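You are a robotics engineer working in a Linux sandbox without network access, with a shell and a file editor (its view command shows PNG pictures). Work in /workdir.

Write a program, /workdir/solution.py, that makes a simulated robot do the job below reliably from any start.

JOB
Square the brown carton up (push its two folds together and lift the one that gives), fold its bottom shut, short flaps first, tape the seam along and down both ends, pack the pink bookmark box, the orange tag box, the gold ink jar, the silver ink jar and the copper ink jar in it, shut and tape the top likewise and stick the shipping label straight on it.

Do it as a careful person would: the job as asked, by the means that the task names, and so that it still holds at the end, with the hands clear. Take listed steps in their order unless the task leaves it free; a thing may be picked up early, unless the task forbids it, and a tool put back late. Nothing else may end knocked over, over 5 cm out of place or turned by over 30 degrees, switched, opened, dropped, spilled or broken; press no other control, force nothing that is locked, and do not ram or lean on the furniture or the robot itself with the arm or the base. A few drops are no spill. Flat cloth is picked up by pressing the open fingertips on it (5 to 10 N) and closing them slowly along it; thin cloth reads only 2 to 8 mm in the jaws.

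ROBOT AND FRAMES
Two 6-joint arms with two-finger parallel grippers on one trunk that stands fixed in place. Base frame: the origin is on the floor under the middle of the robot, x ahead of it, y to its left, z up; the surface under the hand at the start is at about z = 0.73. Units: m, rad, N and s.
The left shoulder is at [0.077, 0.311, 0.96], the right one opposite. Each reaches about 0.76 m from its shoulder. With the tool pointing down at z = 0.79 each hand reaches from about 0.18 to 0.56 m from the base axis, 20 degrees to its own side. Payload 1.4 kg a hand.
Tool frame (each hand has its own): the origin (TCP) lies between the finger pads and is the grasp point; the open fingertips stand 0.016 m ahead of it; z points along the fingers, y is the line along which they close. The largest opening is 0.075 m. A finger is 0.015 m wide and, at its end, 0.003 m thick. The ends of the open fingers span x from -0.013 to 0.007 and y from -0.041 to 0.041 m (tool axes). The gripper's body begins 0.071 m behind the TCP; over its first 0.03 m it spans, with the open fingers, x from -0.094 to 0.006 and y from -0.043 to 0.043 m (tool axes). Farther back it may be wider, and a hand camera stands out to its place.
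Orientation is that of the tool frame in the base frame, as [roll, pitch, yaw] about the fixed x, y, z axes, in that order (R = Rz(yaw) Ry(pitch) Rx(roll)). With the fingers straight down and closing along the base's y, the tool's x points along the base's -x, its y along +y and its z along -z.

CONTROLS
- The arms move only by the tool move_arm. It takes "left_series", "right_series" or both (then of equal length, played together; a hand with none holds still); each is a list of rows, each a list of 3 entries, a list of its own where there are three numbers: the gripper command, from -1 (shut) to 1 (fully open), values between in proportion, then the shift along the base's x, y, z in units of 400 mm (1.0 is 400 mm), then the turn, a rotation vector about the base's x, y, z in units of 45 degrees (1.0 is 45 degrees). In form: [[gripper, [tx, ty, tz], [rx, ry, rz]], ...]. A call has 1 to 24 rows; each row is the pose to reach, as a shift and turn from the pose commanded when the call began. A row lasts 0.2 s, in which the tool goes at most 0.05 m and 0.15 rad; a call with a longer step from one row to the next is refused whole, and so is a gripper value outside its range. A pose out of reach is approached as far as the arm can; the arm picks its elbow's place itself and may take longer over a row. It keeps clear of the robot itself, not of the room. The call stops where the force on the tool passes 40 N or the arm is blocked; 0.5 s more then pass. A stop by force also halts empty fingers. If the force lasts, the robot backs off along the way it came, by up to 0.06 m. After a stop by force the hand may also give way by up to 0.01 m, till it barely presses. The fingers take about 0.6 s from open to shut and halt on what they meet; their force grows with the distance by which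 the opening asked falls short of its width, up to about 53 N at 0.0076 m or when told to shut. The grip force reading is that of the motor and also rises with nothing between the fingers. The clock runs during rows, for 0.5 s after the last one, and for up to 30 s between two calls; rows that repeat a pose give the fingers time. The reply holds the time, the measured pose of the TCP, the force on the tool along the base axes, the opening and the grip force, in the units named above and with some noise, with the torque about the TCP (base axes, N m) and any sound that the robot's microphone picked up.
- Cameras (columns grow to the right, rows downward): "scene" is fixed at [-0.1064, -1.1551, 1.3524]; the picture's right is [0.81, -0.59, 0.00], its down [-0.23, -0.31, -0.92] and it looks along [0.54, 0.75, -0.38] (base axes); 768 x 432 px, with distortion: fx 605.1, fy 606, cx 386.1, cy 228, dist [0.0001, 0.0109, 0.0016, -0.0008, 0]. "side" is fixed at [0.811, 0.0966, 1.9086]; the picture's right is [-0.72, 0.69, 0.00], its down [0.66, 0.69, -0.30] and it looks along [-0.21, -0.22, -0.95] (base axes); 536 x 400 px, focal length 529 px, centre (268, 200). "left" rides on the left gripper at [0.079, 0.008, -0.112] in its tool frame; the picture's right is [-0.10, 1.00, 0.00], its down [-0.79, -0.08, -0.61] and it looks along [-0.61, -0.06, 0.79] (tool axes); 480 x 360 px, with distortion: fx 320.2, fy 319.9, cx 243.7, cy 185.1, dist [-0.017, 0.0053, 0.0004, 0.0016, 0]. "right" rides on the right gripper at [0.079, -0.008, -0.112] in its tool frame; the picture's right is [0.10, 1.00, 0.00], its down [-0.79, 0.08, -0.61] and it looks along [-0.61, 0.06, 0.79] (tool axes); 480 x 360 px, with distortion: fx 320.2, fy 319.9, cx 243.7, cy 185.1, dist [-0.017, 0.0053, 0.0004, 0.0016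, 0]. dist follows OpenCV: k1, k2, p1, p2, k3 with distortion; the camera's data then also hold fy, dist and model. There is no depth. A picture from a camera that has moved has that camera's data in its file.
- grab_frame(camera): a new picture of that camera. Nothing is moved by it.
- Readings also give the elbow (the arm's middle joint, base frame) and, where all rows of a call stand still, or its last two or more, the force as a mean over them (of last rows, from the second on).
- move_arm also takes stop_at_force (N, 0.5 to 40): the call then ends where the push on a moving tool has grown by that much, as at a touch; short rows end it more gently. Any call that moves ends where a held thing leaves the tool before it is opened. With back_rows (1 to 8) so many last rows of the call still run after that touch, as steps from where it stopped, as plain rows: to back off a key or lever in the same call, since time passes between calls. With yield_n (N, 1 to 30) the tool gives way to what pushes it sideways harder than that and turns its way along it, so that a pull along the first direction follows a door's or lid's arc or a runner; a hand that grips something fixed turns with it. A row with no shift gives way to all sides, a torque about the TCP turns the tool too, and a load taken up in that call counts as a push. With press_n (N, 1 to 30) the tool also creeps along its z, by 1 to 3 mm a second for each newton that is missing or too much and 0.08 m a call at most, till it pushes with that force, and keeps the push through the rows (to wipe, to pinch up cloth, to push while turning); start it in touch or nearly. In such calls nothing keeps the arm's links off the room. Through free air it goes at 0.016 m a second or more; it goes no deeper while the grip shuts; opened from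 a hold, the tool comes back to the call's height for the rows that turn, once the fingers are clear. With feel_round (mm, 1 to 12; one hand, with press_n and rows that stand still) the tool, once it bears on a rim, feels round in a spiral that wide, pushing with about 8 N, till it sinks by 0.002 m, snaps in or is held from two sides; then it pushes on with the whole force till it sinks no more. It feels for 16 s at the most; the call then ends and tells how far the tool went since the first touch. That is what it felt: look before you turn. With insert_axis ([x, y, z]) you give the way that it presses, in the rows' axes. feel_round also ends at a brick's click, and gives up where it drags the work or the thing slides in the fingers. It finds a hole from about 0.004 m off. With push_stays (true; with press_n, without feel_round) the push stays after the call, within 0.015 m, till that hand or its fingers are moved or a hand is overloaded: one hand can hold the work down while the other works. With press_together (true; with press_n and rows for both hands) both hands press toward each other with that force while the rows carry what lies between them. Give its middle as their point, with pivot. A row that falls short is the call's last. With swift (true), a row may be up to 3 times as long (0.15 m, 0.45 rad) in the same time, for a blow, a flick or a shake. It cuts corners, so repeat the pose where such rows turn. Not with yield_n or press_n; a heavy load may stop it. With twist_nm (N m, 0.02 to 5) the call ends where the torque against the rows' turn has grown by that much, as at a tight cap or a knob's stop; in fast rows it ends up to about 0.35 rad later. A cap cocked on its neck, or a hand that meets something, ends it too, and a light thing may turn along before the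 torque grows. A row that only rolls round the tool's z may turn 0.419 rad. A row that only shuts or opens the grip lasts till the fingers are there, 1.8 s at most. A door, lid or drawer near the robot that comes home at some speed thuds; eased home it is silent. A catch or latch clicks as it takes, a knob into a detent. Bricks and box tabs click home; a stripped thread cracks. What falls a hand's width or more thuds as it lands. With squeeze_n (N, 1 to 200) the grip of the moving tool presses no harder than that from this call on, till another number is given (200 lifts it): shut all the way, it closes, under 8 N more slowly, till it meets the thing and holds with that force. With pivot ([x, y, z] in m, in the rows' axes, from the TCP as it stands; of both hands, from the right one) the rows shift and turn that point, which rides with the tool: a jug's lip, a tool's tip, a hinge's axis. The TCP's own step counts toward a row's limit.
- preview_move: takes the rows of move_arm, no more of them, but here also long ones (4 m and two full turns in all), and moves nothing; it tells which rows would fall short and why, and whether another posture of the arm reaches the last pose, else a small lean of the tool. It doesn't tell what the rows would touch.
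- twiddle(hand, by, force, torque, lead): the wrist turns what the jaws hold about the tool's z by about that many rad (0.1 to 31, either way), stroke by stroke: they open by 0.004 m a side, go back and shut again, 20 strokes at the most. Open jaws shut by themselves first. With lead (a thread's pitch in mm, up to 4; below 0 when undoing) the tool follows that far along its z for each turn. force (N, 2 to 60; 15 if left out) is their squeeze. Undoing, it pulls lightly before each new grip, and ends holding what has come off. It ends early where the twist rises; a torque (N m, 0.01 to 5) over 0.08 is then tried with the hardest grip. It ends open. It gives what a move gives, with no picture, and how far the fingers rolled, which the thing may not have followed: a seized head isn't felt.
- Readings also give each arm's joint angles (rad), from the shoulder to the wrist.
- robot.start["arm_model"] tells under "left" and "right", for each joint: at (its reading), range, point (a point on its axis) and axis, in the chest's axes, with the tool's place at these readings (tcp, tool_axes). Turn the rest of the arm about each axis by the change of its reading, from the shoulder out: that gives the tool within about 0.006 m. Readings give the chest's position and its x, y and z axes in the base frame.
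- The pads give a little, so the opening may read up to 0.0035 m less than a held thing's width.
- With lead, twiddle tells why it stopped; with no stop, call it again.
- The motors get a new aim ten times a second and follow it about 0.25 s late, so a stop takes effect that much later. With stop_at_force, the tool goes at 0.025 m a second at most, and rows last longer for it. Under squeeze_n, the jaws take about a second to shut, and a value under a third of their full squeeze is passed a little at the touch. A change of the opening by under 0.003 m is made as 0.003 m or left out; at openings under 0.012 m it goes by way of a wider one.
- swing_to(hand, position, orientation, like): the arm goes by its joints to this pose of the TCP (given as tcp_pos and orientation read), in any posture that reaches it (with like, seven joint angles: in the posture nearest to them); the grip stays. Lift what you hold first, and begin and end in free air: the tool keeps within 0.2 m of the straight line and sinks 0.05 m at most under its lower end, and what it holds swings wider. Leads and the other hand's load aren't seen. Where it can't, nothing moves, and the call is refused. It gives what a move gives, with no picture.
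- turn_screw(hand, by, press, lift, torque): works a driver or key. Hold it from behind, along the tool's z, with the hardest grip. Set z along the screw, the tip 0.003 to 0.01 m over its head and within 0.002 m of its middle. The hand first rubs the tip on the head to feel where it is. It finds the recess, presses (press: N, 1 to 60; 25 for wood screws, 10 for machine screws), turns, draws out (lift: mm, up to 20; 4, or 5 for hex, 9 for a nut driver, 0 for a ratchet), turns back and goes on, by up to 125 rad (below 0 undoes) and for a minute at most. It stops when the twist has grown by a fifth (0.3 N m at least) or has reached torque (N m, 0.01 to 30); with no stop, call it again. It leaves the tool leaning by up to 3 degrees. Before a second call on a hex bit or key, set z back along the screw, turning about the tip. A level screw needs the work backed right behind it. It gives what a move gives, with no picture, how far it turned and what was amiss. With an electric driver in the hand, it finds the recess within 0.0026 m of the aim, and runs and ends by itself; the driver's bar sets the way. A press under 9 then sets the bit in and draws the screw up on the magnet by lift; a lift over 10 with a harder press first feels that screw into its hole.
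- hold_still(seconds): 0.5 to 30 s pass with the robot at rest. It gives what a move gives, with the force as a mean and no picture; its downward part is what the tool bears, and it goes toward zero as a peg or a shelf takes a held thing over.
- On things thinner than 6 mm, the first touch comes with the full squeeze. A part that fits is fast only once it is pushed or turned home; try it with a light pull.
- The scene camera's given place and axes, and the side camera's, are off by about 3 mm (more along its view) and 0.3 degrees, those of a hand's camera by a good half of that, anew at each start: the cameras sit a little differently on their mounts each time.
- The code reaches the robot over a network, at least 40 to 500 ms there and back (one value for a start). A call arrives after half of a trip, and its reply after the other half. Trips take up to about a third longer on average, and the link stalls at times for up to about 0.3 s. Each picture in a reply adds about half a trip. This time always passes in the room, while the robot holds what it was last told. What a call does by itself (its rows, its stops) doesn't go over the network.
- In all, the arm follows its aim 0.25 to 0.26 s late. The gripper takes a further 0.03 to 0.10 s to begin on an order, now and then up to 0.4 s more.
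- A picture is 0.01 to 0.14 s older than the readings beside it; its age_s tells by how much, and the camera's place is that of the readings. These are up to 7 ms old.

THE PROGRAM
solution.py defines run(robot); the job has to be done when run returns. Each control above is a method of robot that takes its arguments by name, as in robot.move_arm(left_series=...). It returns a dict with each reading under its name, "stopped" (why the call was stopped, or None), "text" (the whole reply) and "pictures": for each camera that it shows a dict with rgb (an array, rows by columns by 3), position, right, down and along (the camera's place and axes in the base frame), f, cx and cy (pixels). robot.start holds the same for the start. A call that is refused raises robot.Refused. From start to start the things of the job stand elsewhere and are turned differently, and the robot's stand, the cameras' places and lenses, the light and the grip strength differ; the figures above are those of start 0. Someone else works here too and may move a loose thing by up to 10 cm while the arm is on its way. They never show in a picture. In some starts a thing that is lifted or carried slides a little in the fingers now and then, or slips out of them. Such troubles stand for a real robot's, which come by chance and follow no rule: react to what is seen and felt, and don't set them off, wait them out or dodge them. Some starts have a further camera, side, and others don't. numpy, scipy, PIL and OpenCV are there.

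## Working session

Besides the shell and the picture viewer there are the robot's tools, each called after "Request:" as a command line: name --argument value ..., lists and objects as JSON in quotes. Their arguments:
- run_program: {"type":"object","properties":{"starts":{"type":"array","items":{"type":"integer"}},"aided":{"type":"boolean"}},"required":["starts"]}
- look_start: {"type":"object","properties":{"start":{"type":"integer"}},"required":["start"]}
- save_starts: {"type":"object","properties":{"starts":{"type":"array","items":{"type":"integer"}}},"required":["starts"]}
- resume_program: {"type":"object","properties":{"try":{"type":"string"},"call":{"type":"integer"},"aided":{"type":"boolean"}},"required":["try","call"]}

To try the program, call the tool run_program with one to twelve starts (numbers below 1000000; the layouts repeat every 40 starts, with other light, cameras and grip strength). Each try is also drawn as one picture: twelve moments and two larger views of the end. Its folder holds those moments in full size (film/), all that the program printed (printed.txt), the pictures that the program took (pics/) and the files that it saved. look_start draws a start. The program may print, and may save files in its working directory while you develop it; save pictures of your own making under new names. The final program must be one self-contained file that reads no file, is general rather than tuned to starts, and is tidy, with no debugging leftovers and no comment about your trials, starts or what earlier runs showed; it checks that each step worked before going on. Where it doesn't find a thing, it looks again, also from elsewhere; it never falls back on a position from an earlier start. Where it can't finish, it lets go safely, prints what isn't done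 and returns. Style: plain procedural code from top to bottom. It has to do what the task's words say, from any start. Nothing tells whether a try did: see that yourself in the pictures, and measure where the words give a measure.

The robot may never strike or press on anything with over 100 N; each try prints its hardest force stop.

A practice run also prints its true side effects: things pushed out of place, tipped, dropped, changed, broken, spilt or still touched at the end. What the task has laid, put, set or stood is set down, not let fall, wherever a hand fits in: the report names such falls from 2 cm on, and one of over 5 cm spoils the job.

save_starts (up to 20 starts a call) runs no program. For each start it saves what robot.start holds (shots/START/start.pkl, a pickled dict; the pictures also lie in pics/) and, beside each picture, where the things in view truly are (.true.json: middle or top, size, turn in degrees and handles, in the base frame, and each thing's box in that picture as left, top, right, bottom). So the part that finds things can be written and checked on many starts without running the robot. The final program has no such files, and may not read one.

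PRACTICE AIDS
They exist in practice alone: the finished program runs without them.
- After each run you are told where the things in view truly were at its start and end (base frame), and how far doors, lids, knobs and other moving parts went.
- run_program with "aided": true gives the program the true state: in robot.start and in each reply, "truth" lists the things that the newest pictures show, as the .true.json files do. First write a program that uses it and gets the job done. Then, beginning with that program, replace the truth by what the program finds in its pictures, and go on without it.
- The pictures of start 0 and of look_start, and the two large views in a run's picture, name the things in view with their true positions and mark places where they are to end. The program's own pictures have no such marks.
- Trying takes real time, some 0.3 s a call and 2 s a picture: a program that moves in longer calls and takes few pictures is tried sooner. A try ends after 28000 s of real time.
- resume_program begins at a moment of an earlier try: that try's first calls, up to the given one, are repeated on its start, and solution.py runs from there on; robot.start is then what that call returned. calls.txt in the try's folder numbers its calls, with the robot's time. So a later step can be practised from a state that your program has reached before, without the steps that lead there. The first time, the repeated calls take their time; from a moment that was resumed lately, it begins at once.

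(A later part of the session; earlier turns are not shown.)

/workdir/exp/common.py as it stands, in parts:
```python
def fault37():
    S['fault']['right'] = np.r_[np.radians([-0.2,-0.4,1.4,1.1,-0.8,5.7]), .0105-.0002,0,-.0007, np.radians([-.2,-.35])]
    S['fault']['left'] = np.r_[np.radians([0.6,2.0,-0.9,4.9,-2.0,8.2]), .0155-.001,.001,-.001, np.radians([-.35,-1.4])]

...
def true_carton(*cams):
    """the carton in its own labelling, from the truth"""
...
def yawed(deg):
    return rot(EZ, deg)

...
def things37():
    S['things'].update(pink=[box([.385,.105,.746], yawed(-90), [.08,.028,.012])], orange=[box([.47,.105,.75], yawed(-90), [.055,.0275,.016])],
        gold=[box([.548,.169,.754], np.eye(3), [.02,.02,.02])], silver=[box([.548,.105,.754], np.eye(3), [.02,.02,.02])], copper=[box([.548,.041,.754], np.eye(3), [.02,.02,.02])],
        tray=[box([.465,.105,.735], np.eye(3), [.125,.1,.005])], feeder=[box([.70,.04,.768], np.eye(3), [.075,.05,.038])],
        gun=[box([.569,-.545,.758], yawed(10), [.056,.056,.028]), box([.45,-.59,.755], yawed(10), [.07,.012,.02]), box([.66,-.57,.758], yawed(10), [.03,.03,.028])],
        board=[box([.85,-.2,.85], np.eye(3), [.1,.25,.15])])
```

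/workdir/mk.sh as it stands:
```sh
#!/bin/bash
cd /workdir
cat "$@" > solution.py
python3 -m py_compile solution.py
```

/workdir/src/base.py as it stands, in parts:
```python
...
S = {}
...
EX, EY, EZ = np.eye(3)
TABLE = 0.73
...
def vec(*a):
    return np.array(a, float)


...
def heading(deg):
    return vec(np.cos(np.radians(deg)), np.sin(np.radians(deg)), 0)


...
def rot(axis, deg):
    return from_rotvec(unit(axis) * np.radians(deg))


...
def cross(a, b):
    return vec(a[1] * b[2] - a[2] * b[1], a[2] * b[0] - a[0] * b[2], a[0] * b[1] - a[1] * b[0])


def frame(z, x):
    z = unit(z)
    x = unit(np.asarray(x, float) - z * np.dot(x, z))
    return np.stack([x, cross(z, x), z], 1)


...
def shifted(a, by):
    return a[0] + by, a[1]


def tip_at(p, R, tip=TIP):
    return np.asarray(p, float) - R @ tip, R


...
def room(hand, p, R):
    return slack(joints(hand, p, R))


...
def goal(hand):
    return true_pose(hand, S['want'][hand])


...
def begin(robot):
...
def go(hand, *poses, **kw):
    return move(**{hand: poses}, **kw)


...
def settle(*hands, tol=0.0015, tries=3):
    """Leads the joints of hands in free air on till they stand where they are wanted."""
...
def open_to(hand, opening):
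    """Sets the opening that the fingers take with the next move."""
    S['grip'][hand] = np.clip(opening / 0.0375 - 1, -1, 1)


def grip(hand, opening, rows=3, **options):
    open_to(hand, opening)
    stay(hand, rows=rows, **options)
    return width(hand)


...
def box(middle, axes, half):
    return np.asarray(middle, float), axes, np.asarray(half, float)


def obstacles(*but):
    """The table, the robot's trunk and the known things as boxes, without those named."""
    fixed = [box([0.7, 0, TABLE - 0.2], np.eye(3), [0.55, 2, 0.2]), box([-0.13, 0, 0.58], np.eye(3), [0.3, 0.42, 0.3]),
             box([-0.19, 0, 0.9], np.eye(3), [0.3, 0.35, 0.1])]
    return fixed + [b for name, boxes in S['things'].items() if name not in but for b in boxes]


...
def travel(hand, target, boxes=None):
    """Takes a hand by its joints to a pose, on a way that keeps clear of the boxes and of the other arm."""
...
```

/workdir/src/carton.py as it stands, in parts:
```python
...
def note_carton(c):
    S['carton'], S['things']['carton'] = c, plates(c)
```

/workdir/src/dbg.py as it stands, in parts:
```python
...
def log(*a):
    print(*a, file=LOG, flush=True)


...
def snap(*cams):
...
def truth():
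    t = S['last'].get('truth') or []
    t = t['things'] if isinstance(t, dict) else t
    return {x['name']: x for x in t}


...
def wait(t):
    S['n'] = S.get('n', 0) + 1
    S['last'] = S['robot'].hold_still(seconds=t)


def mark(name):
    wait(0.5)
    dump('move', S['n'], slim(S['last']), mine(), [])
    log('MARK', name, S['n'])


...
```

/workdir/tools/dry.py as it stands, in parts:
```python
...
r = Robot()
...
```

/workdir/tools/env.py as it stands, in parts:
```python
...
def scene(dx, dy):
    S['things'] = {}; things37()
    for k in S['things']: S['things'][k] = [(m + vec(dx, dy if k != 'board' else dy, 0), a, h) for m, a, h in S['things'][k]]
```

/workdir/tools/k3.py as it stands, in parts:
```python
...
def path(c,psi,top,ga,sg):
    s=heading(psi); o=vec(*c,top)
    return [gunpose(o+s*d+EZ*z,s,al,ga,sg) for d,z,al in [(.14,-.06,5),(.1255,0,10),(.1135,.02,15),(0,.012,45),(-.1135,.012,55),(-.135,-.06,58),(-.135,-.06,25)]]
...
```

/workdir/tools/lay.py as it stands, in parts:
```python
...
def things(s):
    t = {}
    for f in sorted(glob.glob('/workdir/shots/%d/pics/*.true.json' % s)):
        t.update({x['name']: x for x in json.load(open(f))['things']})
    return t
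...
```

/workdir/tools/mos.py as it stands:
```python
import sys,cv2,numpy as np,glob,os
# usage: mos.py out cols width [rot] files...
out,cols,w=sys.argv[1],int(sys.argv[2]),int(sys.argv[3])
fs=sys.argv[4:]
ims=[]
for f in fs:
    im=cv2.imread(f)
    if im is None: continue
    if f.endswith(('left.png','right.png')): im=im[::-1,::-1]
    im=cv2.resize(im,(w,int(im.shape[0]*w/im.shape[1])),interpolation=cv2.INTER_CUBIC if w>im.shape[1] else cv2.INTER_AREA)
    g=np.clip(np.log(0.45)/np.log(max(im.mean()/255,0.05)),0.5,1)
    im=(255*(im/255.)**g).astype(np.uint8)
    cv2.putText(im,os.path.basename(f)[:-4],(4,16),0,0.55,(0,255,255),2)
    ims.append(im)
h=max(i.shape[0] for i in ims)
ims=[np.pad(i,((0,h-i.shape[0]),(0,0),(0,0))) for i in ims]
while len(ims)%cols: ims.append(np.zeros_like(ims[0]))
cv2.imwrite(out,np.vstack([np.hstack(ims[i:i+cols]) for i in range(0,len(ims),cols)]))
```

```bash
cd /workdir; cat src/square.py src/turn.py; cat exp/a1.py; cat m.sh lg.sh last.sh; ls runs | tail -5; ls start0 start0/pics; cat tools/k3.py
```

```text
# ---------------------------------------------------------------- squaring the carton up

FACE = vec(0.007, 0, 0.016)


def stop_pose(foot, u, lean, tilt, height):
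    """The left fingers as a stop at the carton's left fold."""
    return touching(foot + height * EZ, rot(cross(u, EZ), -lean) @ rot(u, -tilt) @ frame(-EZ, cross(EZ, u)), -EZ)


def lifter_pose(foot, u, opened, lean, tilt):
    """The flat of the right fingers leaning over the fold that gives."""
    a = np.radians(opened)
    fold = foot - LONG * u + WIDE * (np.sin(a) * EZ - np.cos(a) * u) - min(opened / 15, 1) * (0.002 * EZ + 0.003 * u)
    return tip_at(fold + 0.001 * EZ, rot(cross(u, EZ), -lean) @ frame(-EZ, u) @ rot(EX, tilt), FACE)


def diagonal_push(u, opened, force, down):
    a = np.radians(opened)
    slope = min(np.tan(0.6 * a), WIDE * np.sin(a) / (LONG + WIDE * np.cos(a))) if opened < 90 else 0.7
    return -force * u - down * EZ, force * (u - slope * EZ)


def square_up(place, yaw):
    c, boxes = S['carton'], obstacles('carton')[1:]
    u = c['axes'][:, 0]
    foot, u2 = folds(c)[1] * vec(1, 1, 0) + TABLE * EZ + 0.001 * u, heading(yaw)
    foot2 = place + TABLE * EZ + LONG / 2 * u2
    S['point']['right'] = FACE
    (stop, _), cost = easiest('left', [((lean - 20) / 40 + abs(tilt - 5) / 40, [(*stop_pose(foot, u, lean, tilt, h), lean, tilt) for h in (0, 0.04)])
                                       for lean in (20, 30, 40) for tilt in (5, 15, 25, 35)], boxes, 0)
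    lifter, cost2 = easiest('right', [(abs(tilt) / 40, [(*lifter_pose(foot, u, a, 14, tilt), tilt) for a in (0, 75)]) for tilt in range(-40, 41, 10)], boxes, 0)
    lean, tilt, spin = stop[2], stop[3], lifter[0][2]
    late, cost3 = easiest('right', [(abs(t) / 80, [(*lifter_pose(foot2, u2, a, l, t), t) for a, l in ((75, 5), (100, 14), (135, 25))]) for t in range(-50, 51, 10)], boxes, 0)
    log('square', lean, tilt, spin, late[0][2], cost, cost2, cost3)

    def at(gap, height, rise):
        return dict(left=[stop_pose(foot + gap * u, u, lean, tilt, height)], right=[shifted(lifter_pose(foot, u, 0, 14, spin), rise * EZ - gap * u)])

    for hand, way in at(0.02, 0.04, 0.04).items():
        S['grip'][hand] = -1
        travel(hand, way[0])
    move(**at(0.014, 0.008, 0.009), step=0.015)
    settle(*HANDS, tries=2)
    move(**at(0.014, -0.004, 0), step=0.003)
    push(left=-3 * EZ)
    move(**at(0, -0.002, 0), step=0.003)
    push(left=-8 * u - 3 * EZ, right=6 * u)
    go('right', *at(0, 0, 0.023)['right'], step=0.005)
    push(left=-26 * u - 8 * EZ, right=26 * u)
    for opened, force in ((15, 26), (20, 22), (25, 18), (30, 15), (40, 10), (50, 7), (60, 5), (75, 4)):
        left, right = diagonal_push(u, opened, force, 2 + force / 5)
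        move(left=[stop_pose(foot, u, lean, tilt, -0.002) + (left,)], right=[lifter_pose(foot, u, opened, 14, spin) + (right,)], step=0.01, rest=0)
    true_carton('scene')

    def bent(t, opened, force, off=0):
        way = heading(bearing(u) + t * wrap(yaw - bearing(u)))
        left, right = diagonal_push(way, opened, force, 0)
        late_lean = np.interp(opened, [80, 100, 135], [14 - 9 * t, 14, 25])
        return dict(left=[stop_pose(foot + (foot2 - foot) * t, way, max(lean, np.interp(opened, [75, 90], [0, 62])), tilt + (5 - tilt) * t, np.interp(opened, [75, 90], [0.004, 0.02])) + (left,)],
                    right=[shifted(lifter_pose(foot + (foot2 - foot) * t, way, opened, late_lean, spin + (late[0][2] - spin) * t), off * EZ) + (right,)])

    for t, opened in ((0.1, 75), (0.4, 75), (0.7, 75), (1, 75), (1, 90), (1, 105), (1, 120), (1, 135)):
        move(**bent(t, opened, 4), step=0.01, rest=0)
        if opened in (75, 135): true_carton('scene')
    wait(2)
    for opened, off in ((120, 0), (105, 0.002), (95, 0.008), (90, 0.018)):
        move(**bent(1, opened, 0, off), step=0.01, rest=0)
    move(left=[shifted(goal('left'), 0.04 * u2 + 0.03 * EZ)], right=[shifted(goal('right'), 0.01 * EZ - 0.04 * u2)])
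    S['point']['right'] = TIP


# ---------------------------------------------------------------- turning the carton over

def clasp_spots(c, spot, across):
    """The two places on opposite walls where the fingertips meet the carton, each with the way into the wall."""
    u, v, w = c['axes'].T
    slant = unit(folds(c)[2] - folds(c)[1])
    if across == 0:
        middle, reach, normal = c['middle'] + spot[1] * slant + spot[2] * w, (LONG / 2 + CARD) * u, cross(slant, w)
    else:
        middle, reach, normal = c['middle'] + spot[0] * u + spot[2] * w, (WIDE / 2 + CARD) * v * (slant @ v), v
    return {1: (middle + reach, -normal), -1: (middle - reach, normal)}


def carry(states, spot, across, force=5):
    """Clasps the carton between the two hands' fingertips and takes them where they are in each of the states."""
    line = [c['axes'][:, across] for c in states]
    side = {'left': 1 if sum(line)[1] > 0 else -1}
    side['right'] = -side['left']
    ways, inward = {}, {}
    for hand in HANDS:
        S['grip'][hand], stages = -1, []
        for i, c in enumerate(states):
            at, into = clasp_spots(c, spot, across)[side[hand]]
            stages.append(touches(at, into, boxes=obstacles('carton'), soft=plates(c), turn=rot(EZ, bearing(line[i]) - bearing(line[i - 1]))))
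        ways[hand], cost = plan(hand, stages)
        inward[hand] = [-side[hand] * d for d in line]
        log('carry', hand, round(cost, 1), [(R[:, 2].round(2), R[:, 0].round(1)) for p, R in ways[hand][::len(states) - 1]])
    for hand in HANDS:
        travel(hand, shifted(ways[hand][0], -0.025 * inward[hand][0]))
    settle(*HANDS, tries=1)
    move(**{h: [shifted(ways[h][0], -0.002 * inward[h][0])] for h in HANDS}, step=0.01, rest=0)
    move(**{h: [ways[h][0] + (force * inward[h][0],)] for h in HANDS})
    true_carton('scene')
    for i in range(1, len(states)):
        move(**{h: [ways[h][i] + (force * inward[h][i] + 0.5 * EZ,)] for h in HANDS}, step=0.015, turn=0.08)
        t = true_carton('scene'); log('   fingers in carton', [(1000 * t['axes'].T @ (tip(h) - t['middle'])).round(0) for h in HANDS])
    push(left=np.zeros(3), right=np.zeros(3))
    move(**{h: [shifted(ways[h][-1], -0.03 * inward[h][-1])] for h in HANDS}, step=0.015)
    note_carton(states[-1])


def tipping(c, spot, axis, angle, place, yaw):
    """States of a carton that is lifted at a spot, swings about a level axis and is set down at a place, turned by yaw."""
    def state(share, swung, turned, lift):
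        s = on_table(moved(c, rot(EZ, yaw * turned) @ rot(axis, angle * swung)))
        start, end = c['middle'] + c['axes'] @ spot, place + rot(EZ, yaw) @ rot(axis, angle) @ c['axes'] @ spot
        return moved(s, by=(start + (end - start) * share - s['middle'] - s['axes'] @ spot) * vec(1, 1, 0) + lift * EZ)

    return [c, state(0, 0.25, 0, 0), state(0, 0.5, 0, 0), state(0, 0.75, 0, 0.004), state(0.4, 0.9, 0.4, 0.01), state(0.8, 1, 0.8, 0.012), state(1, 1, 1, -0.002)]


def swinging(c, axis, angle, place, yaw):
    """States of a carton that is lifted, tipped about a level axis, turned by yaw and set down at a place."""
    def state(share, lift):
        s = on_table(moved(c, rot(EZ, yaw * share ** 1.5) @ rot(axis, angle * min(1, 1.15 * share))))
        return moved(s, by=(place - c['middle']) * vec(1, 1, 0) * share + lift * EZ)

    count = int(max(abs(angle), abs(yaw)) / 20) + 2
    return [c] + [state(i / count, 0.018) for i in range(count + 1)] + [state(1, 0)]


def flap_holds(hand, states, flaps):
    """The easiest way to take the carton through its states by one of these flaps: cost and tool poses."""
    best, c, boxes = (np.inf, None), states[0], obstacles('carton')
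    for k in flaps:
        at, reach, normal = flap_frame(c, k)
        spots = [at + reach * (FLAP - 0.018) + hinge(c, k)[1] * side for side in (-0.025, 0, 0.025)]
        p, R = [np.concatenate(part) for part in zip(*[pinches(spot, normal, 0)['poses'] for spot in spots])]
        cost = sum(pose_costs(hand, p - back * R[..., 2], R, boxes + plates(c), None, 0.035) for back in (0, 0.06))
        p, R, cost = p[cost < 20], R[cost < 20], cost[cost < 20]
        way = [(s['middle'] + (p - c['middle']) @ c['axes'] @ s['axes'].T, s['axes'] @ c['axes'].T @ R) for s in states]
        if len(cost):
            cost = cost + np.max([pose_costs(hand, p, R, boxes) for p, R in way + [(way[-1][0] - 0.06 * way[-1][1][..., 2], way[-1][1])]], 0)
            i = cost.argmin()
            best = min(best, (cost[i], [(p[i], R[i]) for p, R in way]), key=lambda b: b[0])
    return best


def take_round(choices, flaps):
    """Takes the carton by a flap through the easiest of several lists of states."""
    (cost, way), states = min(((flap_holds('right', states, flaps), states) for states in choices), key=lambda b: b[0][0])
    log('round', cost, [i for i, s in enumerate(choices) if s is states], way and [way[i][1][:, 2].round(2) for i in (0, -1)])
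    S['grip']['right'] = 0.035 / 0.0375 - 1
    travel('right', shifted(way[0], -0.06 * way[0][1][:, 2]))
    settle('right', tries=1)
    go('right', way[0], step=0.02)
    grip('right', 0, rows=4, squeeze_n=15)
    go('right', *way[1:-1], step=0.02, turn=0.1)
    true_carton('scene')
    go('right', shifted(way[-1], -0.003 * EZ), step=0.006)
    grip('right', 0.035, squeeze_n=200)
    go('right', shifted(way[-1], -0.06 * way[-1][1][:, 2]))
    note_carton(states[-1])


def stand_up(end, place):
    """Stands the lying carton at a place with this end up."""
    c = S['carton']
    axis = cross(hinge(c, 4 * end)[3], EZ)
    take_round([swinging(c, axis, 90, place, yaw) for yaw in range(-150, -90, 10)], range(4 * end, 4 * end + 4))


def slew(end, place, yaw):
    """Brings the standing carton to a place, its long walls along yaw."""
    c = S['carton']
    take_round([swinging(c, EX, 0, place, wrap(yaw - bearing(c['axes'][:, 0]), 180))], range(4 * end, 4 * end + 4))

def run(robot):
    begin(robot); fault37(); things37()
    note_carton(true_carton())
    square_up(vec(.45, -.245, 0), 120)
    note_carton(true_carton('scene'))
    mark('squared')
    stand_up(0, vec(.46, -.22, 0), 10)
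    note_carton(true_carton('scene'))
    mark('tipped')
#!/bin/bash
cd /workdir; ./mk.sh src/base.py src/dbg.py src/carton.py exp/common.py $(for f in square turn flaps gun pack label; do [ -f src/$f.py ] && echo src/$f.py; done) exp/$1.py
#!/bin/bash
cd /workdir; d=$(ls -d runs/* | tail -1); echo $d; grep -E "${1:-.}" $d/log.txt | cut -c1-170 | tail -${2:-200}
#!/bin/bash
# last.sh [cols] [width] [grep pattern]
cd /workdir; d=$(ls -d runs/* | tail -1); echo $d
python3 tools/mos.py v/a.png ${1:-4} ${2:-480} $(ls $d/pics/*png | grep -v /000_ | grep -E "${3:-.}")
043_start37
044_start37
045_start37
046_start37
047_start37
start0:
pics

start0/pics:
000_left.json
000_left.png
000_right.json
000_right.png
000_scene.json
000_scene.png
000_side.json
000_side.png
exec(open('tools/t.py').read())
S['fault']={h:np.zeros(11) for h in HANDS}
ROLLER=vec(.104,-.051,0)
def gunpose(p,s,al,ga,sg,gx=-.078):
    a,g=np.radians([al,ga])
    G=np.stack([-EZ*np.cos(a)+s*np.sin(a),s*np.cos(a)+EZ*np.sin(a),cross(s,EZ)],1)
    R=G@frame(vec(np.sin(g),0,-np.cos(g)),sg*vec(np.cos(g),0,np.sin(g)))
    return tip_at(p+G@(vec(gx,-.025,-.012)-ROLLER),R)
def path(c,psi,top,ga,sg):
    s=heading(psi); o=vec(*c,top)
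    return [gunpose(o+s*d+EZ*z,s,al,ga,sg) for d,z,al in [(.14,-.06,5),(.1255,0,10),(.1135,.02,15),(0,.012,45),(-.1135,.012,55),(-.135,-.06,58),(-.135,-.06,25)]]
if __name__=='__main__':
  for sg in (1,-1):
   for top in (.91,.836):
    for ga in (0,15,30,45,60):
        res=[]
        for cx in (.34,.38,.42,.46,.5,.54):
          for cy in (-.3,-.22,-.14,-.06):
            for psi in range(-180,180,15):
                P=path((cx,cy),psi,top,ga,sg)
                Q=joints('right',np.array([p for p,R in P]),np.array([R for p,R in P]))
                res.append((round(slack(Q).min(),2),cx,cy,psi))
        res.sort(reverse=True); print(sg,top,ga,[tuple(float(x) for x in r) for r in res[:4]], sum(r[0]>.15 for r in res))
```

View /workdir/start0/pics/000_scene.png

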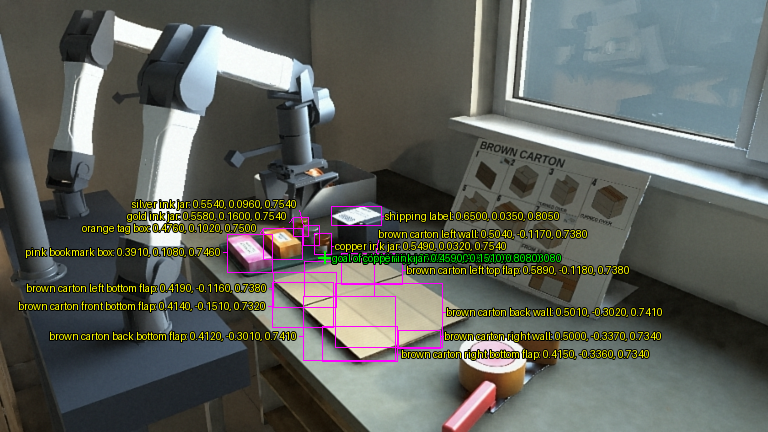

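View /workdir/start0/pics/000_side.png

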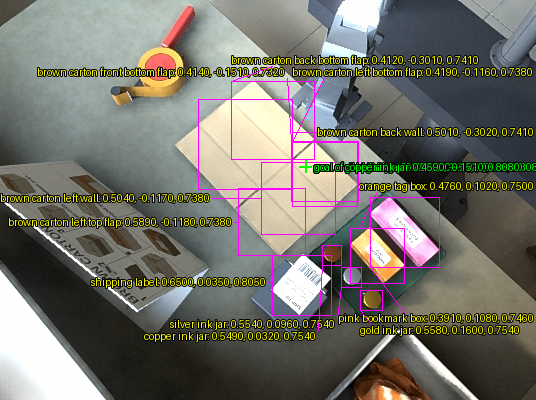

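```bash
cd /workdir; cat tools/env.py tools/lay.py; python3 tools/lay.py | head -50
```

```text
exec(open('/workdir/tools/t.py').read())
for f in ('carton', 'turn', 'flaps', 'gun', 'pack', 'label'):
    try: exec(open('/workdir/src/%s.py' % f).read())
    except FileNotFoundError: pass
exec(open('/workdir/exp/common.py').read())
log = print
S['fault']={h:np.zeros(11) for h in HANDS}; S['grip']={h:-1 for h in HANDS}; S['held']={h:np.zeros((0,4)) for h in HANDS}; S['things']={}
def scene(dx, dy):
    S['things'] = {}; things37()
    for k in S['things']: S['things'][k] = [(m + vec(dx, dy if k != 'board' else dy, 0), a, h) for m, a, h in S['things'][k]]
import json, glob, numpy as np
def things(s):
    t = {}
    for f in sorted(glob.glob('/workdir/shots/%d/pics/*.true.json' % s)):
        t.update({x['name']: x for x in json.load(open(f))['things']})
    return t
if __name__ == '__main__':
    for s in range(40):
        t = things(s)
        f = lambda n: '%4d %4d %4d' % (t[n]['centre'][0] * 1000, t[n]['centre'][1] * 1000, t[n]['yaw']) if n in t else ' ' * 14
        print('%2d' % s, '|'.join(f(n) for n in ('brown carton', 'pink bookmark box', 'copper ink jar', 'shipping label', 'red tape gun')))
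 0  503 -152  -91| 391  108  -94| 549   32  -94| 650   35  -85|              
 1  481 -198  -62| 393  101  -86| 560   49  -86| 688   34  -76|              
 2  481  -97  -74| 392  152  -89| 556   89  -89| 691   84  -95|              
 3  407 -175  -95| 293  115  -91| 456   49  -91| 568   48  -95|              
 4  410 -155  -90| 335  105  -90| 498   41  -90| 627   40  -90|              
 5  422 -149  -81| 390  114  -92| 550   44  -92| 677   40  -90|              
 6  389 -191  -59| 329   63  -89| 494    3  -89| 602  -19  -83|              
 7               | 335  105  -90| 498   41  -90| 627   40  -90|              
 8  433  -96  -64| 385  155  -90| 548   91  -90| 677   90  -90|              
 9  491 -145  -88| 393  133  -88| 558   75  -88| 649   86  -90|              
10  409 -170  -84| 343  115  -91| 505   48  -91| 640   39  -92|              
11               | 289   49  -93| 448  -25  -93| 566   -1 -104|              
12               | 433  177  -86| 600  124  -86| 707  145 -105|              
13  386 -185  -96| 331   64  -90| 495    2  -90| 622   -8 -106|              
14  469  -74  -90| 387  193  -88| 552  136  -88| 665  121  -66|              
15  342 -151 -104| 283   87  -88| 447   27  -88| 596   38  -91|              
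16  479 -110  -77| 437  147  -88| 603   89  -88| 744   92  -87|              
17               | 278    7  -90| 441  -58  -90| 586  -64  -92|              
18  403 -201 -104| 338   50  -92| 499  -19  -92| 653   -8  -93|              
19  460 -105  -90| 385  155  -90| 548   91  -90| 677   90  -90|              
20  397  -85 -102| 341  164  -91| 503   98  -91| 600   93 -100|              
21  479 -189  -91| 395   85  -83| 564   40  -83| 669   48  -97|              
22  439 -134  -79| 345  162  -94| 503   88  -94| 617   84  -90|              
23  373 -184  -91| 278   48  -91| 439  -19  -91| 557  -15  -83|              
24               | 435  105  -90| 598   41  -90| 747   30  -69|              
25  446 -140 -101| 385  162  -98| 537   75  -98| 674   84  -84|              
26  417  -93    5| 340  206  -92| 500  136  -92| 637  125  -70|              
27               | 380  106  -89| 544   44  -89| 678   43  -90|              
28  381 -248  -86| 286    7  -90| 449  -57  -90| 560  -53  -98|              
29               | 337  -15  -87| 503  -69  -87| 652  -69  -77|              
30  510  -94  -72| 393  149  -90| 557   86  -90| 663  102 -105|              
31  518 -175  -83| 485  105  -90| 648   41  -90| 753   50 -109|              
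32  399 -207 -106| 292   47  -85| 460   -2  -85| 602  -18  -92|              
33  377  -44 -100| 330  194  -90| 493  130  -90| 655  155 -115|              
34               | 285    5  -90| 448  -59  -90| 580  -73  -83|              
35  415 -155  -82| 392   80  -85| 560   30  -85| 672   33  -72|              
36  510 -155  -90| 435  105  -90| 598   41  -90| 727   40  -90|              
37  460 -155  -90| 385  105  -90| 548   41  -90| 677   40  -90|              
38  510 -155  -90| 435  105  -90| 598   41  -90| 727   40  -90|              
39               | 385  105  -90| 548   41  -90| 677   40  -90|              
```

```bash
cd /workdir; cat > src/gun.py <<'EOF'


# ---------------------------------------------------------------- the tape gun

ROLLER, ROLLER_RADIUS = vec(0.104, -0.051, 0), 0.012
GUN_BALLS = np.array([[0, 0, 0, 0.056], [0.104, -0.051, 0.013, 0.014], [0.104, -0.051, -0.013, 0.014], [0.08, -0.035, 0, 0.024]]
                     + [[x, -0.025, 0, 0.018] for x in (-0.125, -0.15, -0.175)])


def lying_gun(place, yaw):
    """The gun's frame: the roll's middle, x along the handle to the nose, z along the roll's axis."""
    return vec(place[0], place[1], TABLE + 0.029), rot(EZ, yaw)


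def note_gun(gun):
    p, G = S['gun'] = gun
    S['things']['gun'] = [box(p, G, [0.05, 0.05, 0.027]), box(p + G @ vec(0.085, -0.04, 0), G, [0.032, 0.024, 0.027]),
                          box(p + G @ vec(-0.125, -0.025, 0), G, [0.065, 0.011, 0.015])]


def gun_hold(side, slant, spot=-0.08):
    """The tool's pose on the handle, in the gun's frame; its camera is toward the nose where side is 1."""
    R = rot(EY, -slant) @ frame(-EZ, side * EX)
    return tip_at(vec(spot, -0.025, -0.016), R)


def within(outer, inner):
    return outer[0] + outer[1] @ inner[0], outer[1] @ inner[1]


def gun_at(roller, toward, lean):
    """The gun in use: its handle leans from upright by lean, toward the wall where the tape begins."""
    G = rot(cross(toward, EZ), lean) @ np.stack([-EZ, toward, cross(toward, EZ)], 1)
    return roller - G @ ROLLER, G
EOF
cat > tools/k7.py <<'EOF'
import sys; sys.path.insert(0,'tools')
from env import *
scene(0,0)
boxes=obstacles('gun')
g=gun_at(vec(0,0,0),EX,30); print(g[1].round(2))
for slant in (0,15,30,45):
  res=[]
  for x in np.arange(.34,.56,.02):
    for y in np.arange(-.66,-.40,.03):
      for yaw in range(-180,180,10):
        g=lying_gun((x,y),yaw)
        P=[within(g,gun_hold(1,slant))]; P.append(shifted(P[0],0.06*EZ))
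        r1=min(room('right',*p) for p in P)
        if r1<.15: continue
        r2,s2=max((min(room('right',*shifted(within(g,gun_hold(-1,s)),h*EZ)) for h in (0,.05)),s) for s in (10,20,30,40))
        res.append((round(float(min(r1,r2)),2),round(float(x),2),round(float(y),2),yaw,s2))
  res.sort(reverse=True); print(slant,len(res),res[:6]); print('   x>=.42',[r for r in res if r[1]>=.42 and r[2]<-.5][:6])
for s in (0,10,20,30,40,50):
    print(s,[round(float(room('right',*within(lying_gun((.569+dx,-.545+dy),10+dyaw),gun_hold(-1,s)))),2) for dx,dy,dyaw in ((0,0,0),(.1,0,0),(0,-.1,0),(0,0,20),(0,0,-30),(-.1,0,0))])
EOF
python3 tools/k7.py
```

```text
[[ 0.5   0.87  0.  ]
 [ 0.    0.   -1.  ]
 [-0.87  0.5   0.  ]]
0 1271 [(0.58, 0.36, -0.45, -100, 10), (0.58, 0.34, -0.45, -100, 10), (0.57, 0.38, -0.45, -100, 10), (0.57, 0.36, -0.51, -110, 10), (0.56, 0.46, -0.42, 60, 10), (0.56, 0.44, -0.54, -110, 10)]
   x>=.42 [(0.56, 0.44, -0.54, -110, 10), (0.55, 0.42, -0.54, -110, 10), (0.54, 0.46, -0.54, -110, 10), (0.53, 0.42, -0.63, -120, 10), (0.52, 0.48, -0.54, -110, 10), (0.52, 0.44, -0.51, 50, 10)]
15 1007 [(0.68, 0.36, -0.42, -90, 10), (0.66, 0.38, -0.42, -90, 10), (0.65, 0.4, -0.42, -90, 10), (0.65, 0.34, -0.45, 40, 10), (0.64, 0.42, -0.42, -90, 10), (0.64, 0.4, -0.48, -100, 10)]
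   x>=.42 [(0.6, 0.44, -0.57, -110, 10), (0.59, 0.42, -0.57, -110, 10), (0.58, 0.48, -0.51, -100, 10), (0.58, 0.42, -0.54, 40, 10), (0.58, 0.42, -0.54, -110, 10), (0.57, 0.5, -0.51, -100, 10)]
30 870 [(0.74, 0.36, -0.45, -90, 10), (0.72, 0.38, -0.45, -90, 10), (0.72, 0.34, -0.42, 40, 10), (0.71, 0.4, -0.45, -90, 10), (0.71, 0.34, -0.48, -100, 10), (0.7, 0.36, -0.42, 40, 10)]
   x>=.42 [(0.69, 0.42, -0.51, -100, 10), (0.68, 0.44, -0.51, -100, 10), (0.66, 0.46, -0.51, -100, 10), (0.65, 0.42, -0.57, -110, 10), (0.64, 0.42, -0.51, 40, 10), (0.63, 0.44, -0.51, 40, 10)]
45 774 [(0.79, 0.34, -0.51, -100, 10), (0.78, 0.34, -0.45, 30, 10), (0.77, 0.4, -0.42, -80, 10), (0.77, 0.38, -0.42, 40, 10), (0.77, 0.38, -0.45, -90, 10), (0.77, 0.38, -0.48, -90, 10)]
   x>=.42 [(0.74, 0.42, -0.54, -100, 10), (0.73, 0.44, -0.54, -100, 10), (0.7, 0.42, -0.51, -100, 10), (0.67, 0.46, -0.54, -100, 10), (0.66, 0.42, -0.63, -110, 20), (0.65, 0.42, -0.54, 30, 20)]
0 [-0.35, -1.12, -0.82, -0.47, -0.06, 0.64]
10 [0.28, -0.79, -0.57, -0.3, 0.64, 0.85]
20 [0.66, -0.49, -0.34, 0.13, 0.99, 1.04]
30 [0.92, -0.21, 0.17, 0.4, 1.27, 1.11]
40 [1.02, 0.5, 0.52, 0.56, 1.11, 0.95]
50 [0.88, 0.78, 0.72, 0.67, 0.93, 0.78]
```

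```bash
cd /workdir; cat >> src/gun.py <<'EOF'


def beyond(outer, inner):
    """The frame in which inner is the pose that outer is in the base frame."""
    R = outer[1] @ inner[1].T
    return outer[0] - R @ inner[0], R


def grasp_gun(hold):
    start = within(S['gun'], hold)
    open_to('right', 0.05)
    travel('right', shifted(start, 0.055 * EZ))
    settle('right', tries=1)
    go('right', shifted(start, 0.015 * EZ), step=0.02)
    go('right', start, step=0.005)
    settle('right', tries=1)
    grip('right', 0, rows=5, squeeze_n=200)
    S['hold'] = beyond((np.zeros(3), np.eye(3)), hold)
    S['held']['right'] = np.c_[S['hold'][0] + GUN_BALLS[:, :3] @ S['hold'][1].T, GUN_BALLS[:, 3]]


def drop_gun(gun):
    end = beyond(gun, S['hold'])
    go('right', shifted(end, 0.012 * EZ), step=0.02)
    S['load']['right'] = np.zeros(4)
    go('right', end, step=0.004)
    grip('right', 0.05)
    S['held']['right'] = np.zeros((0, 4))
    go('right', shifted(end, 0.055 * EZ))
    note_gun(gun)
EOF
cat >> exp/common.py <<'EOF'

def true_gun(*cams):
    t = dict(truth())
    for cam in cams:
        snap(cam); t.update(truth())
    for n, x in t.items():
        if 'tape' in n: log('   > #%d' % S.get('n', 0), {k: v for k, v in x.items() if k not in ('box',)})
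    if 'red tape gun' in t:
        x = t['red tape gun']
        return lying_gun(vec(*x['centre']) + yawed(x['yaw']) @ vec(.039, .005, 0), x['yaw'])
EOF
cat > exp/g2.py <<'EOF'

def run(robot):
    begin(robot); fault37(); things37()
    note_carton(true_carton())
    note_gun(true_gun('side'))
    grasp_gun(gun_hold(-1, 25))
    wait(1); log('F', S['last']['right_wrist_force'], S['last']['right_torque'])
    go('right', shifted(goal('right'), 0.03 * EZ), step=0.01)
    wait(1); log('F', S['last']['right_wrist_force'], S['last']['right_torque'])
    true_gun('scene')
    g = lying_gun((.45, -.53), 45)
    go('right', shifted(beyond(g, S['hold']), 0.03 * EZ), step=0.02)
    wait(1); log('F', S['last']['right_wrist_force'], S['last']['right_torque'])
    true_gun('scene')
    drop_gun(g)
    note_gun(true_gun('scene'))
    mark('shifted')
    grasp_gun(gun_hold(1, 22))
    go('right', shifted(goal('right'), 0.05 * EZ), step=0.01)
    wait(1); log('F', S['last']['right_wrist_force'], S['last']['right_torque'])
    true_gun('scene', 'right')
    mark('held')
    s = heading(-50)
    S['things'].pop('gun')
    travel('right', beyond(gun_at(vec(.56, -.27, .80), s, 50), S['hold']))
    wait(1); log('F', S['last']['right_wrist_force'], S['last']['right_torque'])
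    true_gun('scene', 'side', 'right')
    mark('ready')
EOF
./m.sh g2; python3 tools/dry.py 37; tail -5 /tmp/dry/log.txt | cut -c1-200; grep -c . /tmp/dry/log.txt; grep tape /tmp/dry/log.txt | head -3
```

```text
   > #0 carton [ 460. -230.  736.] u [-0.  1.  0.] w [ 1.  0. -0.] open 2 [ 0.  0.  0. -0.  0.  0.  0.  0.] fit 0.5 n14
1Traceback (most recent call last):
  File "/workdir/tools/dry.py", line 43, in <module>
    runpy.run_path('/workdir/solution.py')['run'](r)
    ~~~~~~~~~~~~~~~~~~~~~~~~~~~~~~~~~~~~~~~~~~~~~^^^
  File "/workdir/solution.py", line 1088, in run
    note_gun(true_gun('side'))
    ~~~~~~~~^^^^^^^^^^^^^^^^^^
  File "/workdir/solution.py", line 1035, in note_gun
    p, G = S['gun'] = gun
    ^^^^
TypeError: cannot unpack non-iterable NoneType object
```

```bash
cd /workdir; cat tools/dry.py; grep -l -i "tape" shots/*/pics/*.true.json start0/pics/*.json | head; python3 - <<'EOF'
import sys; sys.path.insert(0,'tools')
from lay import *
print(things(37).keys())
import pickle,glob
for d in sorted(glob.glob('runs/*'))[:47]:
    try: f=open(d+'/rec.pkl','rb')
    except: continue
    seen=None
    while True:
        try: r=pickle.load(f)
        except Exception: break
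        if r[0]=='snap' and len(r)>5 and r[5]:
            t=r[5]['things'] if isinstance(r[5],dict) else r[5]
            for x in t:
                if 'tape' in x['name'] or 'gun' in x['name']: seen=x
    if seen: print(d,seen)
EOF
```

```text
"""dry.py [run n | start]: plays solution.py against an ideal arm to find errors and reach problems"""
import sys, os, pickle, copy, numpy as np
from scipy.spatial.transform import Rotation as Ro
sys.path.insert(0, '/workdir/tools')
os.makedirs('/tmp/dry', exist_ok=True); os.chdir('/tmp/dry')
def recs(d):
    f = open(d + '/rec.pkl', 'rb'); out = []
    while True:
        try: out.append(pickle.load(f))
        except EOFError: return out
class Robot:
    class Refused(Exception): pass
    def __init__(s):
        s.n = 0
        st = pickle.load(open('/workdir/shots/%d/start.pkl' % (int(sys.argv[1].split('start')[-1]) % 40), 'rb'))
        s.pics = st['pictures']
        if len(sys.argv) > 2:
            rs = [r for r in recs('/workdir/runs/' + sys.argv[1]) if r[1] <= int(sys.argv[2])]
            st = dict([r for r in rs if r[0] == 'move'][-1][2], pictures={})
        else:
            import json
            st['truth'] = json.load(open('/workdir/shots/%d/pics/000_scene.true.json' % (int(sys.argv[1]) % 40)))['things']
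        s.start = st; s.now = copy.deepcopy({k: v for k, v in st.items() if k != 'pictures'})
    def reply(s):
        s.n += 1
        return dict(copy.deepcopy(s.now), stopped=None, text='', pictures={})
    def move_arm(s, **k):
        for h in ('left', 'right'):
            rows = k.get(h + '_series')
            if not rows: continue
            assert 1 <= len(rows) <= 24
            g, t, r = rows[-1]
            s.now[h + '_tcp_pos'] = list(np.array(s.now[h + '_tcp_pos']) + .4 * np.array(t))
            s.now[h + '_orientation'] = list((Ro.from_rotvec(np.array(r) * np.pi / 4) * Ro.from_euler('xyz', s.now[h + '_orientation'])).as_euler('xyz'))
            s.now[h + '_gripper_width'] = max(float(os.environ.get('W', 0)), (g + 1) * .0375)
            n = len(rows)
        s.now['t'] += .2 * n + .5
        return s.reply()
    def hold_still(s, seconds): return s.reply()
    def grab_frame(s, camera): return dict(s.reply(), pictures={camera: s.pics.get(camera, s.pics['scene'])})
import runpy
r = Robot()
runpy.run_path('/workdir/solution.py')['run'](r)
print('dry ok', r.n, 'calls', round(r.now['t']), 's')
dict_keys(['brown carton', 'pink bookmark box', 'brown carton inside', 'orange tag box', 'gold ink jar', 'silver ink jar', 'copper ink jar', 'shipping label', 'brown carton left bottom flap', 'brown carton front bottom flap', 'brown carton left wall', 'brown carton back bottom flap', 'brown carton right bottom flap', 'brown carton back wall', 'brown carton left top flap', 'brown carton right wall'])
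runs/008_start37 {'name': 'red tape gun', 'centre': [0.53, -0.55, 0.759], 'size': [0.307, 0.125, 0.058], 'yaw': 10.0, 'tilt': 0, 'foot_top_z': [0.73, 0.788], 'handles': [[0.441, -0.583, 0.759]]}
runs/028_start37 {'name': 'red tape gun', 'centre': [0.533, -0.555, 0.759], 'size': [0.307, 0.125, 0.058], 'yaw': 7.0, 'tilt': 0, 'foot_top_z': [0.73, 0.788], 'handles': [[0.443, -0.584, 0.759]]}
```

```bash
cd /workdir; python3 - <<'EOF'
s=open('exp/g2.py').read()
s=s.replace("note_gun(true_gun('side'))","note_gun(lying_gun((.569,-.545),10))").replace("note_gun(true_gun('scene'))\n    mark('shifted')","note_gun(true_gun('scene', 'right') or g)\n    mark('shifted')")
open('exp/g2.py','w').write(s)
EOF
./m.sh g2; python3 tools/dry.py 37; tail -3 /tmp/dry/log.txt | cut -c1-200
```

```text
dry ok 39 calls 42 s
  #34 r [ 487. -160.  929.] e [ -5.   5. -10.] F [-0.  0. -0.] w0.0/0 
F [-0.1, 0.0, -0.1] [0.04, -0.01, 0.02]
MARK ready 39
```

Request:
run_program --starts '[37]' --aided true

```text
start 37: the program ran to its end; ended at 56 s after 39 calls; force stops 0; side effects: tape gun is still touched; picture: runs/048_start37/film.png
truly, at the start (base frame, m): brown carton middle [0.46, -0.155, 0.732], turned -90.0 degrees; pink bookmark box middle [0.385, 0.105, 0.746], turned -90.0 degrees; brown carton inside top [0.415, -0.155, 0.808], turned -90.0 degrees; orange tag box middle [0.47, 0.105, 0.75], turned -90.0 degrees; gold ink jar middle [0.548, 0.169, 0.754], turned -90.0 degrees; silver ink jar middle [0.548, 0.105, 0.754], turned -90.0 degrees; copper ink jar middle [0.548, 0.041, 0.754], turned -90.0 degrees; shipping label middle [0.677, 0.04, 0.805], turned -90.0 degrees; brown carton left bottom flap middle [0.375, -0.12, 0.738], turned to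 0.0 degrees (shut 90.0, open 0.0); brown carton front bottom flap middle [0.371, -0.155, 0.732], turned to 0.0 degrees (shut 90.0, open 0.0); brown carton left wall middle [0.46, -0.12, 0.738], turned to 2.0 degrees (shut 90.0, open 0.0); brown carton back bottom flap middle [0.371, -0.305, 0.741], turned to 0.0 degrees (shut 90.0, open 0.0); brown carton right bottom flap middle [0.375, -0.34, 0.734], turned to -0.0 degrees (shut 90.0, open 0.0); brown carton back wall middle [0.46, -0.305, 0.741], turned to 178.0 degrees (shut 90.0, open 0.0); brown carton left top flap middle [0.545, -0.12, 0.738], turned to 0.0 degrees (shut 90.0, open 0.0); brown carton right wall middle [0.46, -0.34, 0.734], turned to 2.0 degrees (shut 90.0, open 0.0)
truly, at the end (base frame, m): brown carton middle [0.46, -0.155, 0.732], turned -90.0 degrees; pink bookmark box middle [0.385, 0.105, 0.746], turned -90.0 degrees; brown carton inside top [0.415, -0.155, 0.809], turned -90.0 degrees; orange tag box middle [0.47, 0.105, 0.75], turned -90.0 degrees; gold ink jar middle [0.548, 0.169, 0.754], turned -90.0 degrees; silver ink jar middle [0.548, 0.105, 0.754], turned -90.0 degrees; copper ink jar middle [0.548, 0.041, 0.754], turned -90.0 degrees; shipping label middle [0.677, 0.04, 0.805], turned -90.0 degrees; red tape gun middle [0.49, -0.21, 0.89], turned -55.0 degrees; brown carton left wall middle [0.46, -0.12, 0.738], turned to 2.0 degrees (shut 90.0, open 0.0); brown carton left top flap middle [0.545, -0.12, 0.738], turned to 0.0 degrees (shut 90.0, open 0.0); brown carton front top flap middle [0.549, -0.155, 0.732], turned to 0.1 degrees (shut 90.0, open 0.0); brown carton left bottom flap middle [0.375, -0.12, 0.738], turned to 0.0 degrees (shut 90.0, open 0.0); brown carton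 front bottom flap middle [0.371, -0.155, 0.732], turned to 0.0 degrees (shut 90.0, open 0.0); brown carton back wall middle [0.46, -0.305, 0.741], turned to 178.0 degrees (shut 90.0, open 0.0); brown carton back top flap middle [0.549, -0.305, 0.741], turned to 0.5 degrees (shut 90.0, open 0.0)
truly, parts that move: brown carton left bottom flap turns from 90 (shut) to 0 (open) degrees: 0 at the start, 0 to 0 on the way, 0 at the end; brown carton front bottom flap turns from 90 (shut) to 0 (open) degrees: 0 at the start, 0 to 0 on the way, 0 at the end; brown carton left wall turns from 90 (shut) to 0 (open) degrees: 2 at the start, 2 to 2 on the way, 2 at the end; brown carton back bottom flap turns from 90 (shut) to 0 (open) degrees: 0 at the start, 0 to 0 on the way, 0 at the end; brown carton right bottom flap turns from 90 (shut) to 0 (open) degrees: -0 at the start, -0 to -0 on the way, -0 at the end; brown carton back wall turns from 90 (shut) to 0 (open) degrees: 178 at the start, 178 to 178 on the way, 178 at the end; brown carton left top flap turns from 90 (shut) to 0 (open) degrees: 0 at the start, 0 to 0 on the way, 0 at the end; brown carton right wall turns from 90 (shut) to 0 (open) degrees: 2 at the start, 2 to 2 on the way, 2 at the end
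```

```bash
cd /workdir; ./lg.sh . 70; ./last.sh 3 640
```

```text
runs/048_start37
   > #0 carton [ 460. -230.  736.] u [-0.  1.  0.] w [ 1.  0. -0.] open 2 [ 0.  0.  0. -0.  0.  0.  0.  0.] fit 0.5 n14
travel right 0.003 [0.154 0.016]
  #1 r [ 490. -588.  803.] e [-5. -4.  5.] F [-4.  3.  0.] w50.0/0 
  #2 r [ 498. -581.  799.] e [3. 3. 1.] F [-6.  4. -0.] w50.0/0 
  #3 r [ 497. -581.  757.] e [ 2.  3. -1.] F [-0. -1.  2.] w50.0/0 
  #4 r [ 498. -582.  744.] e [4. 1. 1.] F [1. 0. 1.] w50.0/0 
  #5 r [ 494. -581.  740.] e [-0.  3. -3.] F [ 2. -2. -1.] w50.0/0 
  #6 r [ 495. -581.  740.] e [ 0.  3. -3.] F [ 2. -1. -0.] w21.8/59 
F [1.6, -0.3, -0.6] [-0.19, 0.09, 0.06]
  #8 r [ 488. -575.  749.] e [ -7.   8. -24.] F [ 1.  1. -6.] w21.8/59 
F [1.2, -0.5, -4.1] [-0.15, -0.04, -0.02]
   > #10 {'name': 'red tape gun', 'centre': [0.524, -0.549, 0.766], 'size': [0.307, 0.125, 0.058], 'yaw': 10.0, 'tilt': 3, 'foot_top_z': [0.729, 0.803], 'handles': [[0.43
  #11 r [ 397. -602.  752.] e [-14.   2. -21.] F [-1.  2. -5.] w21.8/60 
F [-1.1, 1.2, -5.3] [-0.32, 0.17, -0.02]
   > #13 {'name': 'red tape gun', 'centre': [0.415, -0.561, 0.77], 'size': [0.307, 0.125, 0.058], 'yaw': 46.0, 'tilt': 3, 'foot_top_z': [0.733, 0.807], 'handles': [[0.363
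  #14 r [ 404. -610.  747.] e [-7. -5. -8.] F [ 0.  0. -2.] w21.8/59 
  #15 r [ 409. -608.  739.] e [-2. -4. -4.] F [ 0. -1.  0.] w21.8/59 
  #16 r [ 411. -606.  740.] e [ 0. -2. -3.] F [0. 0. 2.] w50.0/0 
  #17 r [ 411. -604.  798.] e [-0. -0.  0.] F [-0.  1. -1.] w50.0/0 
   > #19 {'name': 'red tape gun', 'centre': [0.426, -0.565, 0.759], 'size': [0.307, 0.125, 0.058], 'yaw': 46.0, 'tilt': 0, 'foot_top_z': [0.73, 0.788], 'handles': [[0.374
MARK shifted 20
travel right 0.003 [0.016 0.016]
  #21 r [ 410. -615.  887.] e [-2. -6. 89.] F [ 3. -2. -0.] w50.0/0 
  #22 r [ 410. -605.  796.] e [-2.  3. -2.] F [0. 0. 0.] w50.0/0 
  #23 r [ 413. -609.  796.] e [ 1. -1. -2.] F [ 2. -3. -0.] w50.0/0 
  #24 r [ 413. -609.  758.] e [ 1. -1. -0.] F [ 0. -0.  1.] w50.0/0 
  #25 r [ 413. -610.  747.] e [ 1. -2.  4.] F [1. 1. 2.] w50.0/0 
  #26 r [ 412. -608.  744.] e [1. 0. 1.] F [-2.  5.  2.] w50.0/0 
  #27 r [ 412. -608.  744.] e [-0.  1.  1.] F [-2.  4.  1.] w21.8/59 
  #28 r [ 403. -607.  766.] e [ -9.   1. -27.] F [ 0. -0. -6.] w21.8/59 
F [-0.5, -0.2, -6.2] [-0.25, 0.04, 0.0]
   > #31 {'name': 'red tape gun', 'centre': [0.418, -0.567, 0.777], 'size': [0.307, 0.125, 0.058], 'yaw': 47.0, 'tilt': 4, 'foot_top_z': [0.738, 0.816], 'handles': [[0.36
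MARK held 32
travel right 0.003 [0.023 0.044]
  #33 r [ 523. -395.  951.] e [  31. -230.   13.] F [ 3. -0. -3.] w21.8/59 
  #34 r [ 479. -166.  905.] e [-13.  -1. -33.] F [ 0. -1. -0.] w21.8/60 
F [1.9, -0.6, -1.1] [0.12, 0.18, -0.06]
   > #38 {'name': 'red tape gun', 'centre': [0.49, -0.21, 0.89], 'size': [0.307, 0.125, 0.058], 'yaw': -55.0, 'tilt': 84, 'foot_top_z': [0.736, 1.044], 'handles': [[0.443
MARK ready 39
runs/048_start37
```

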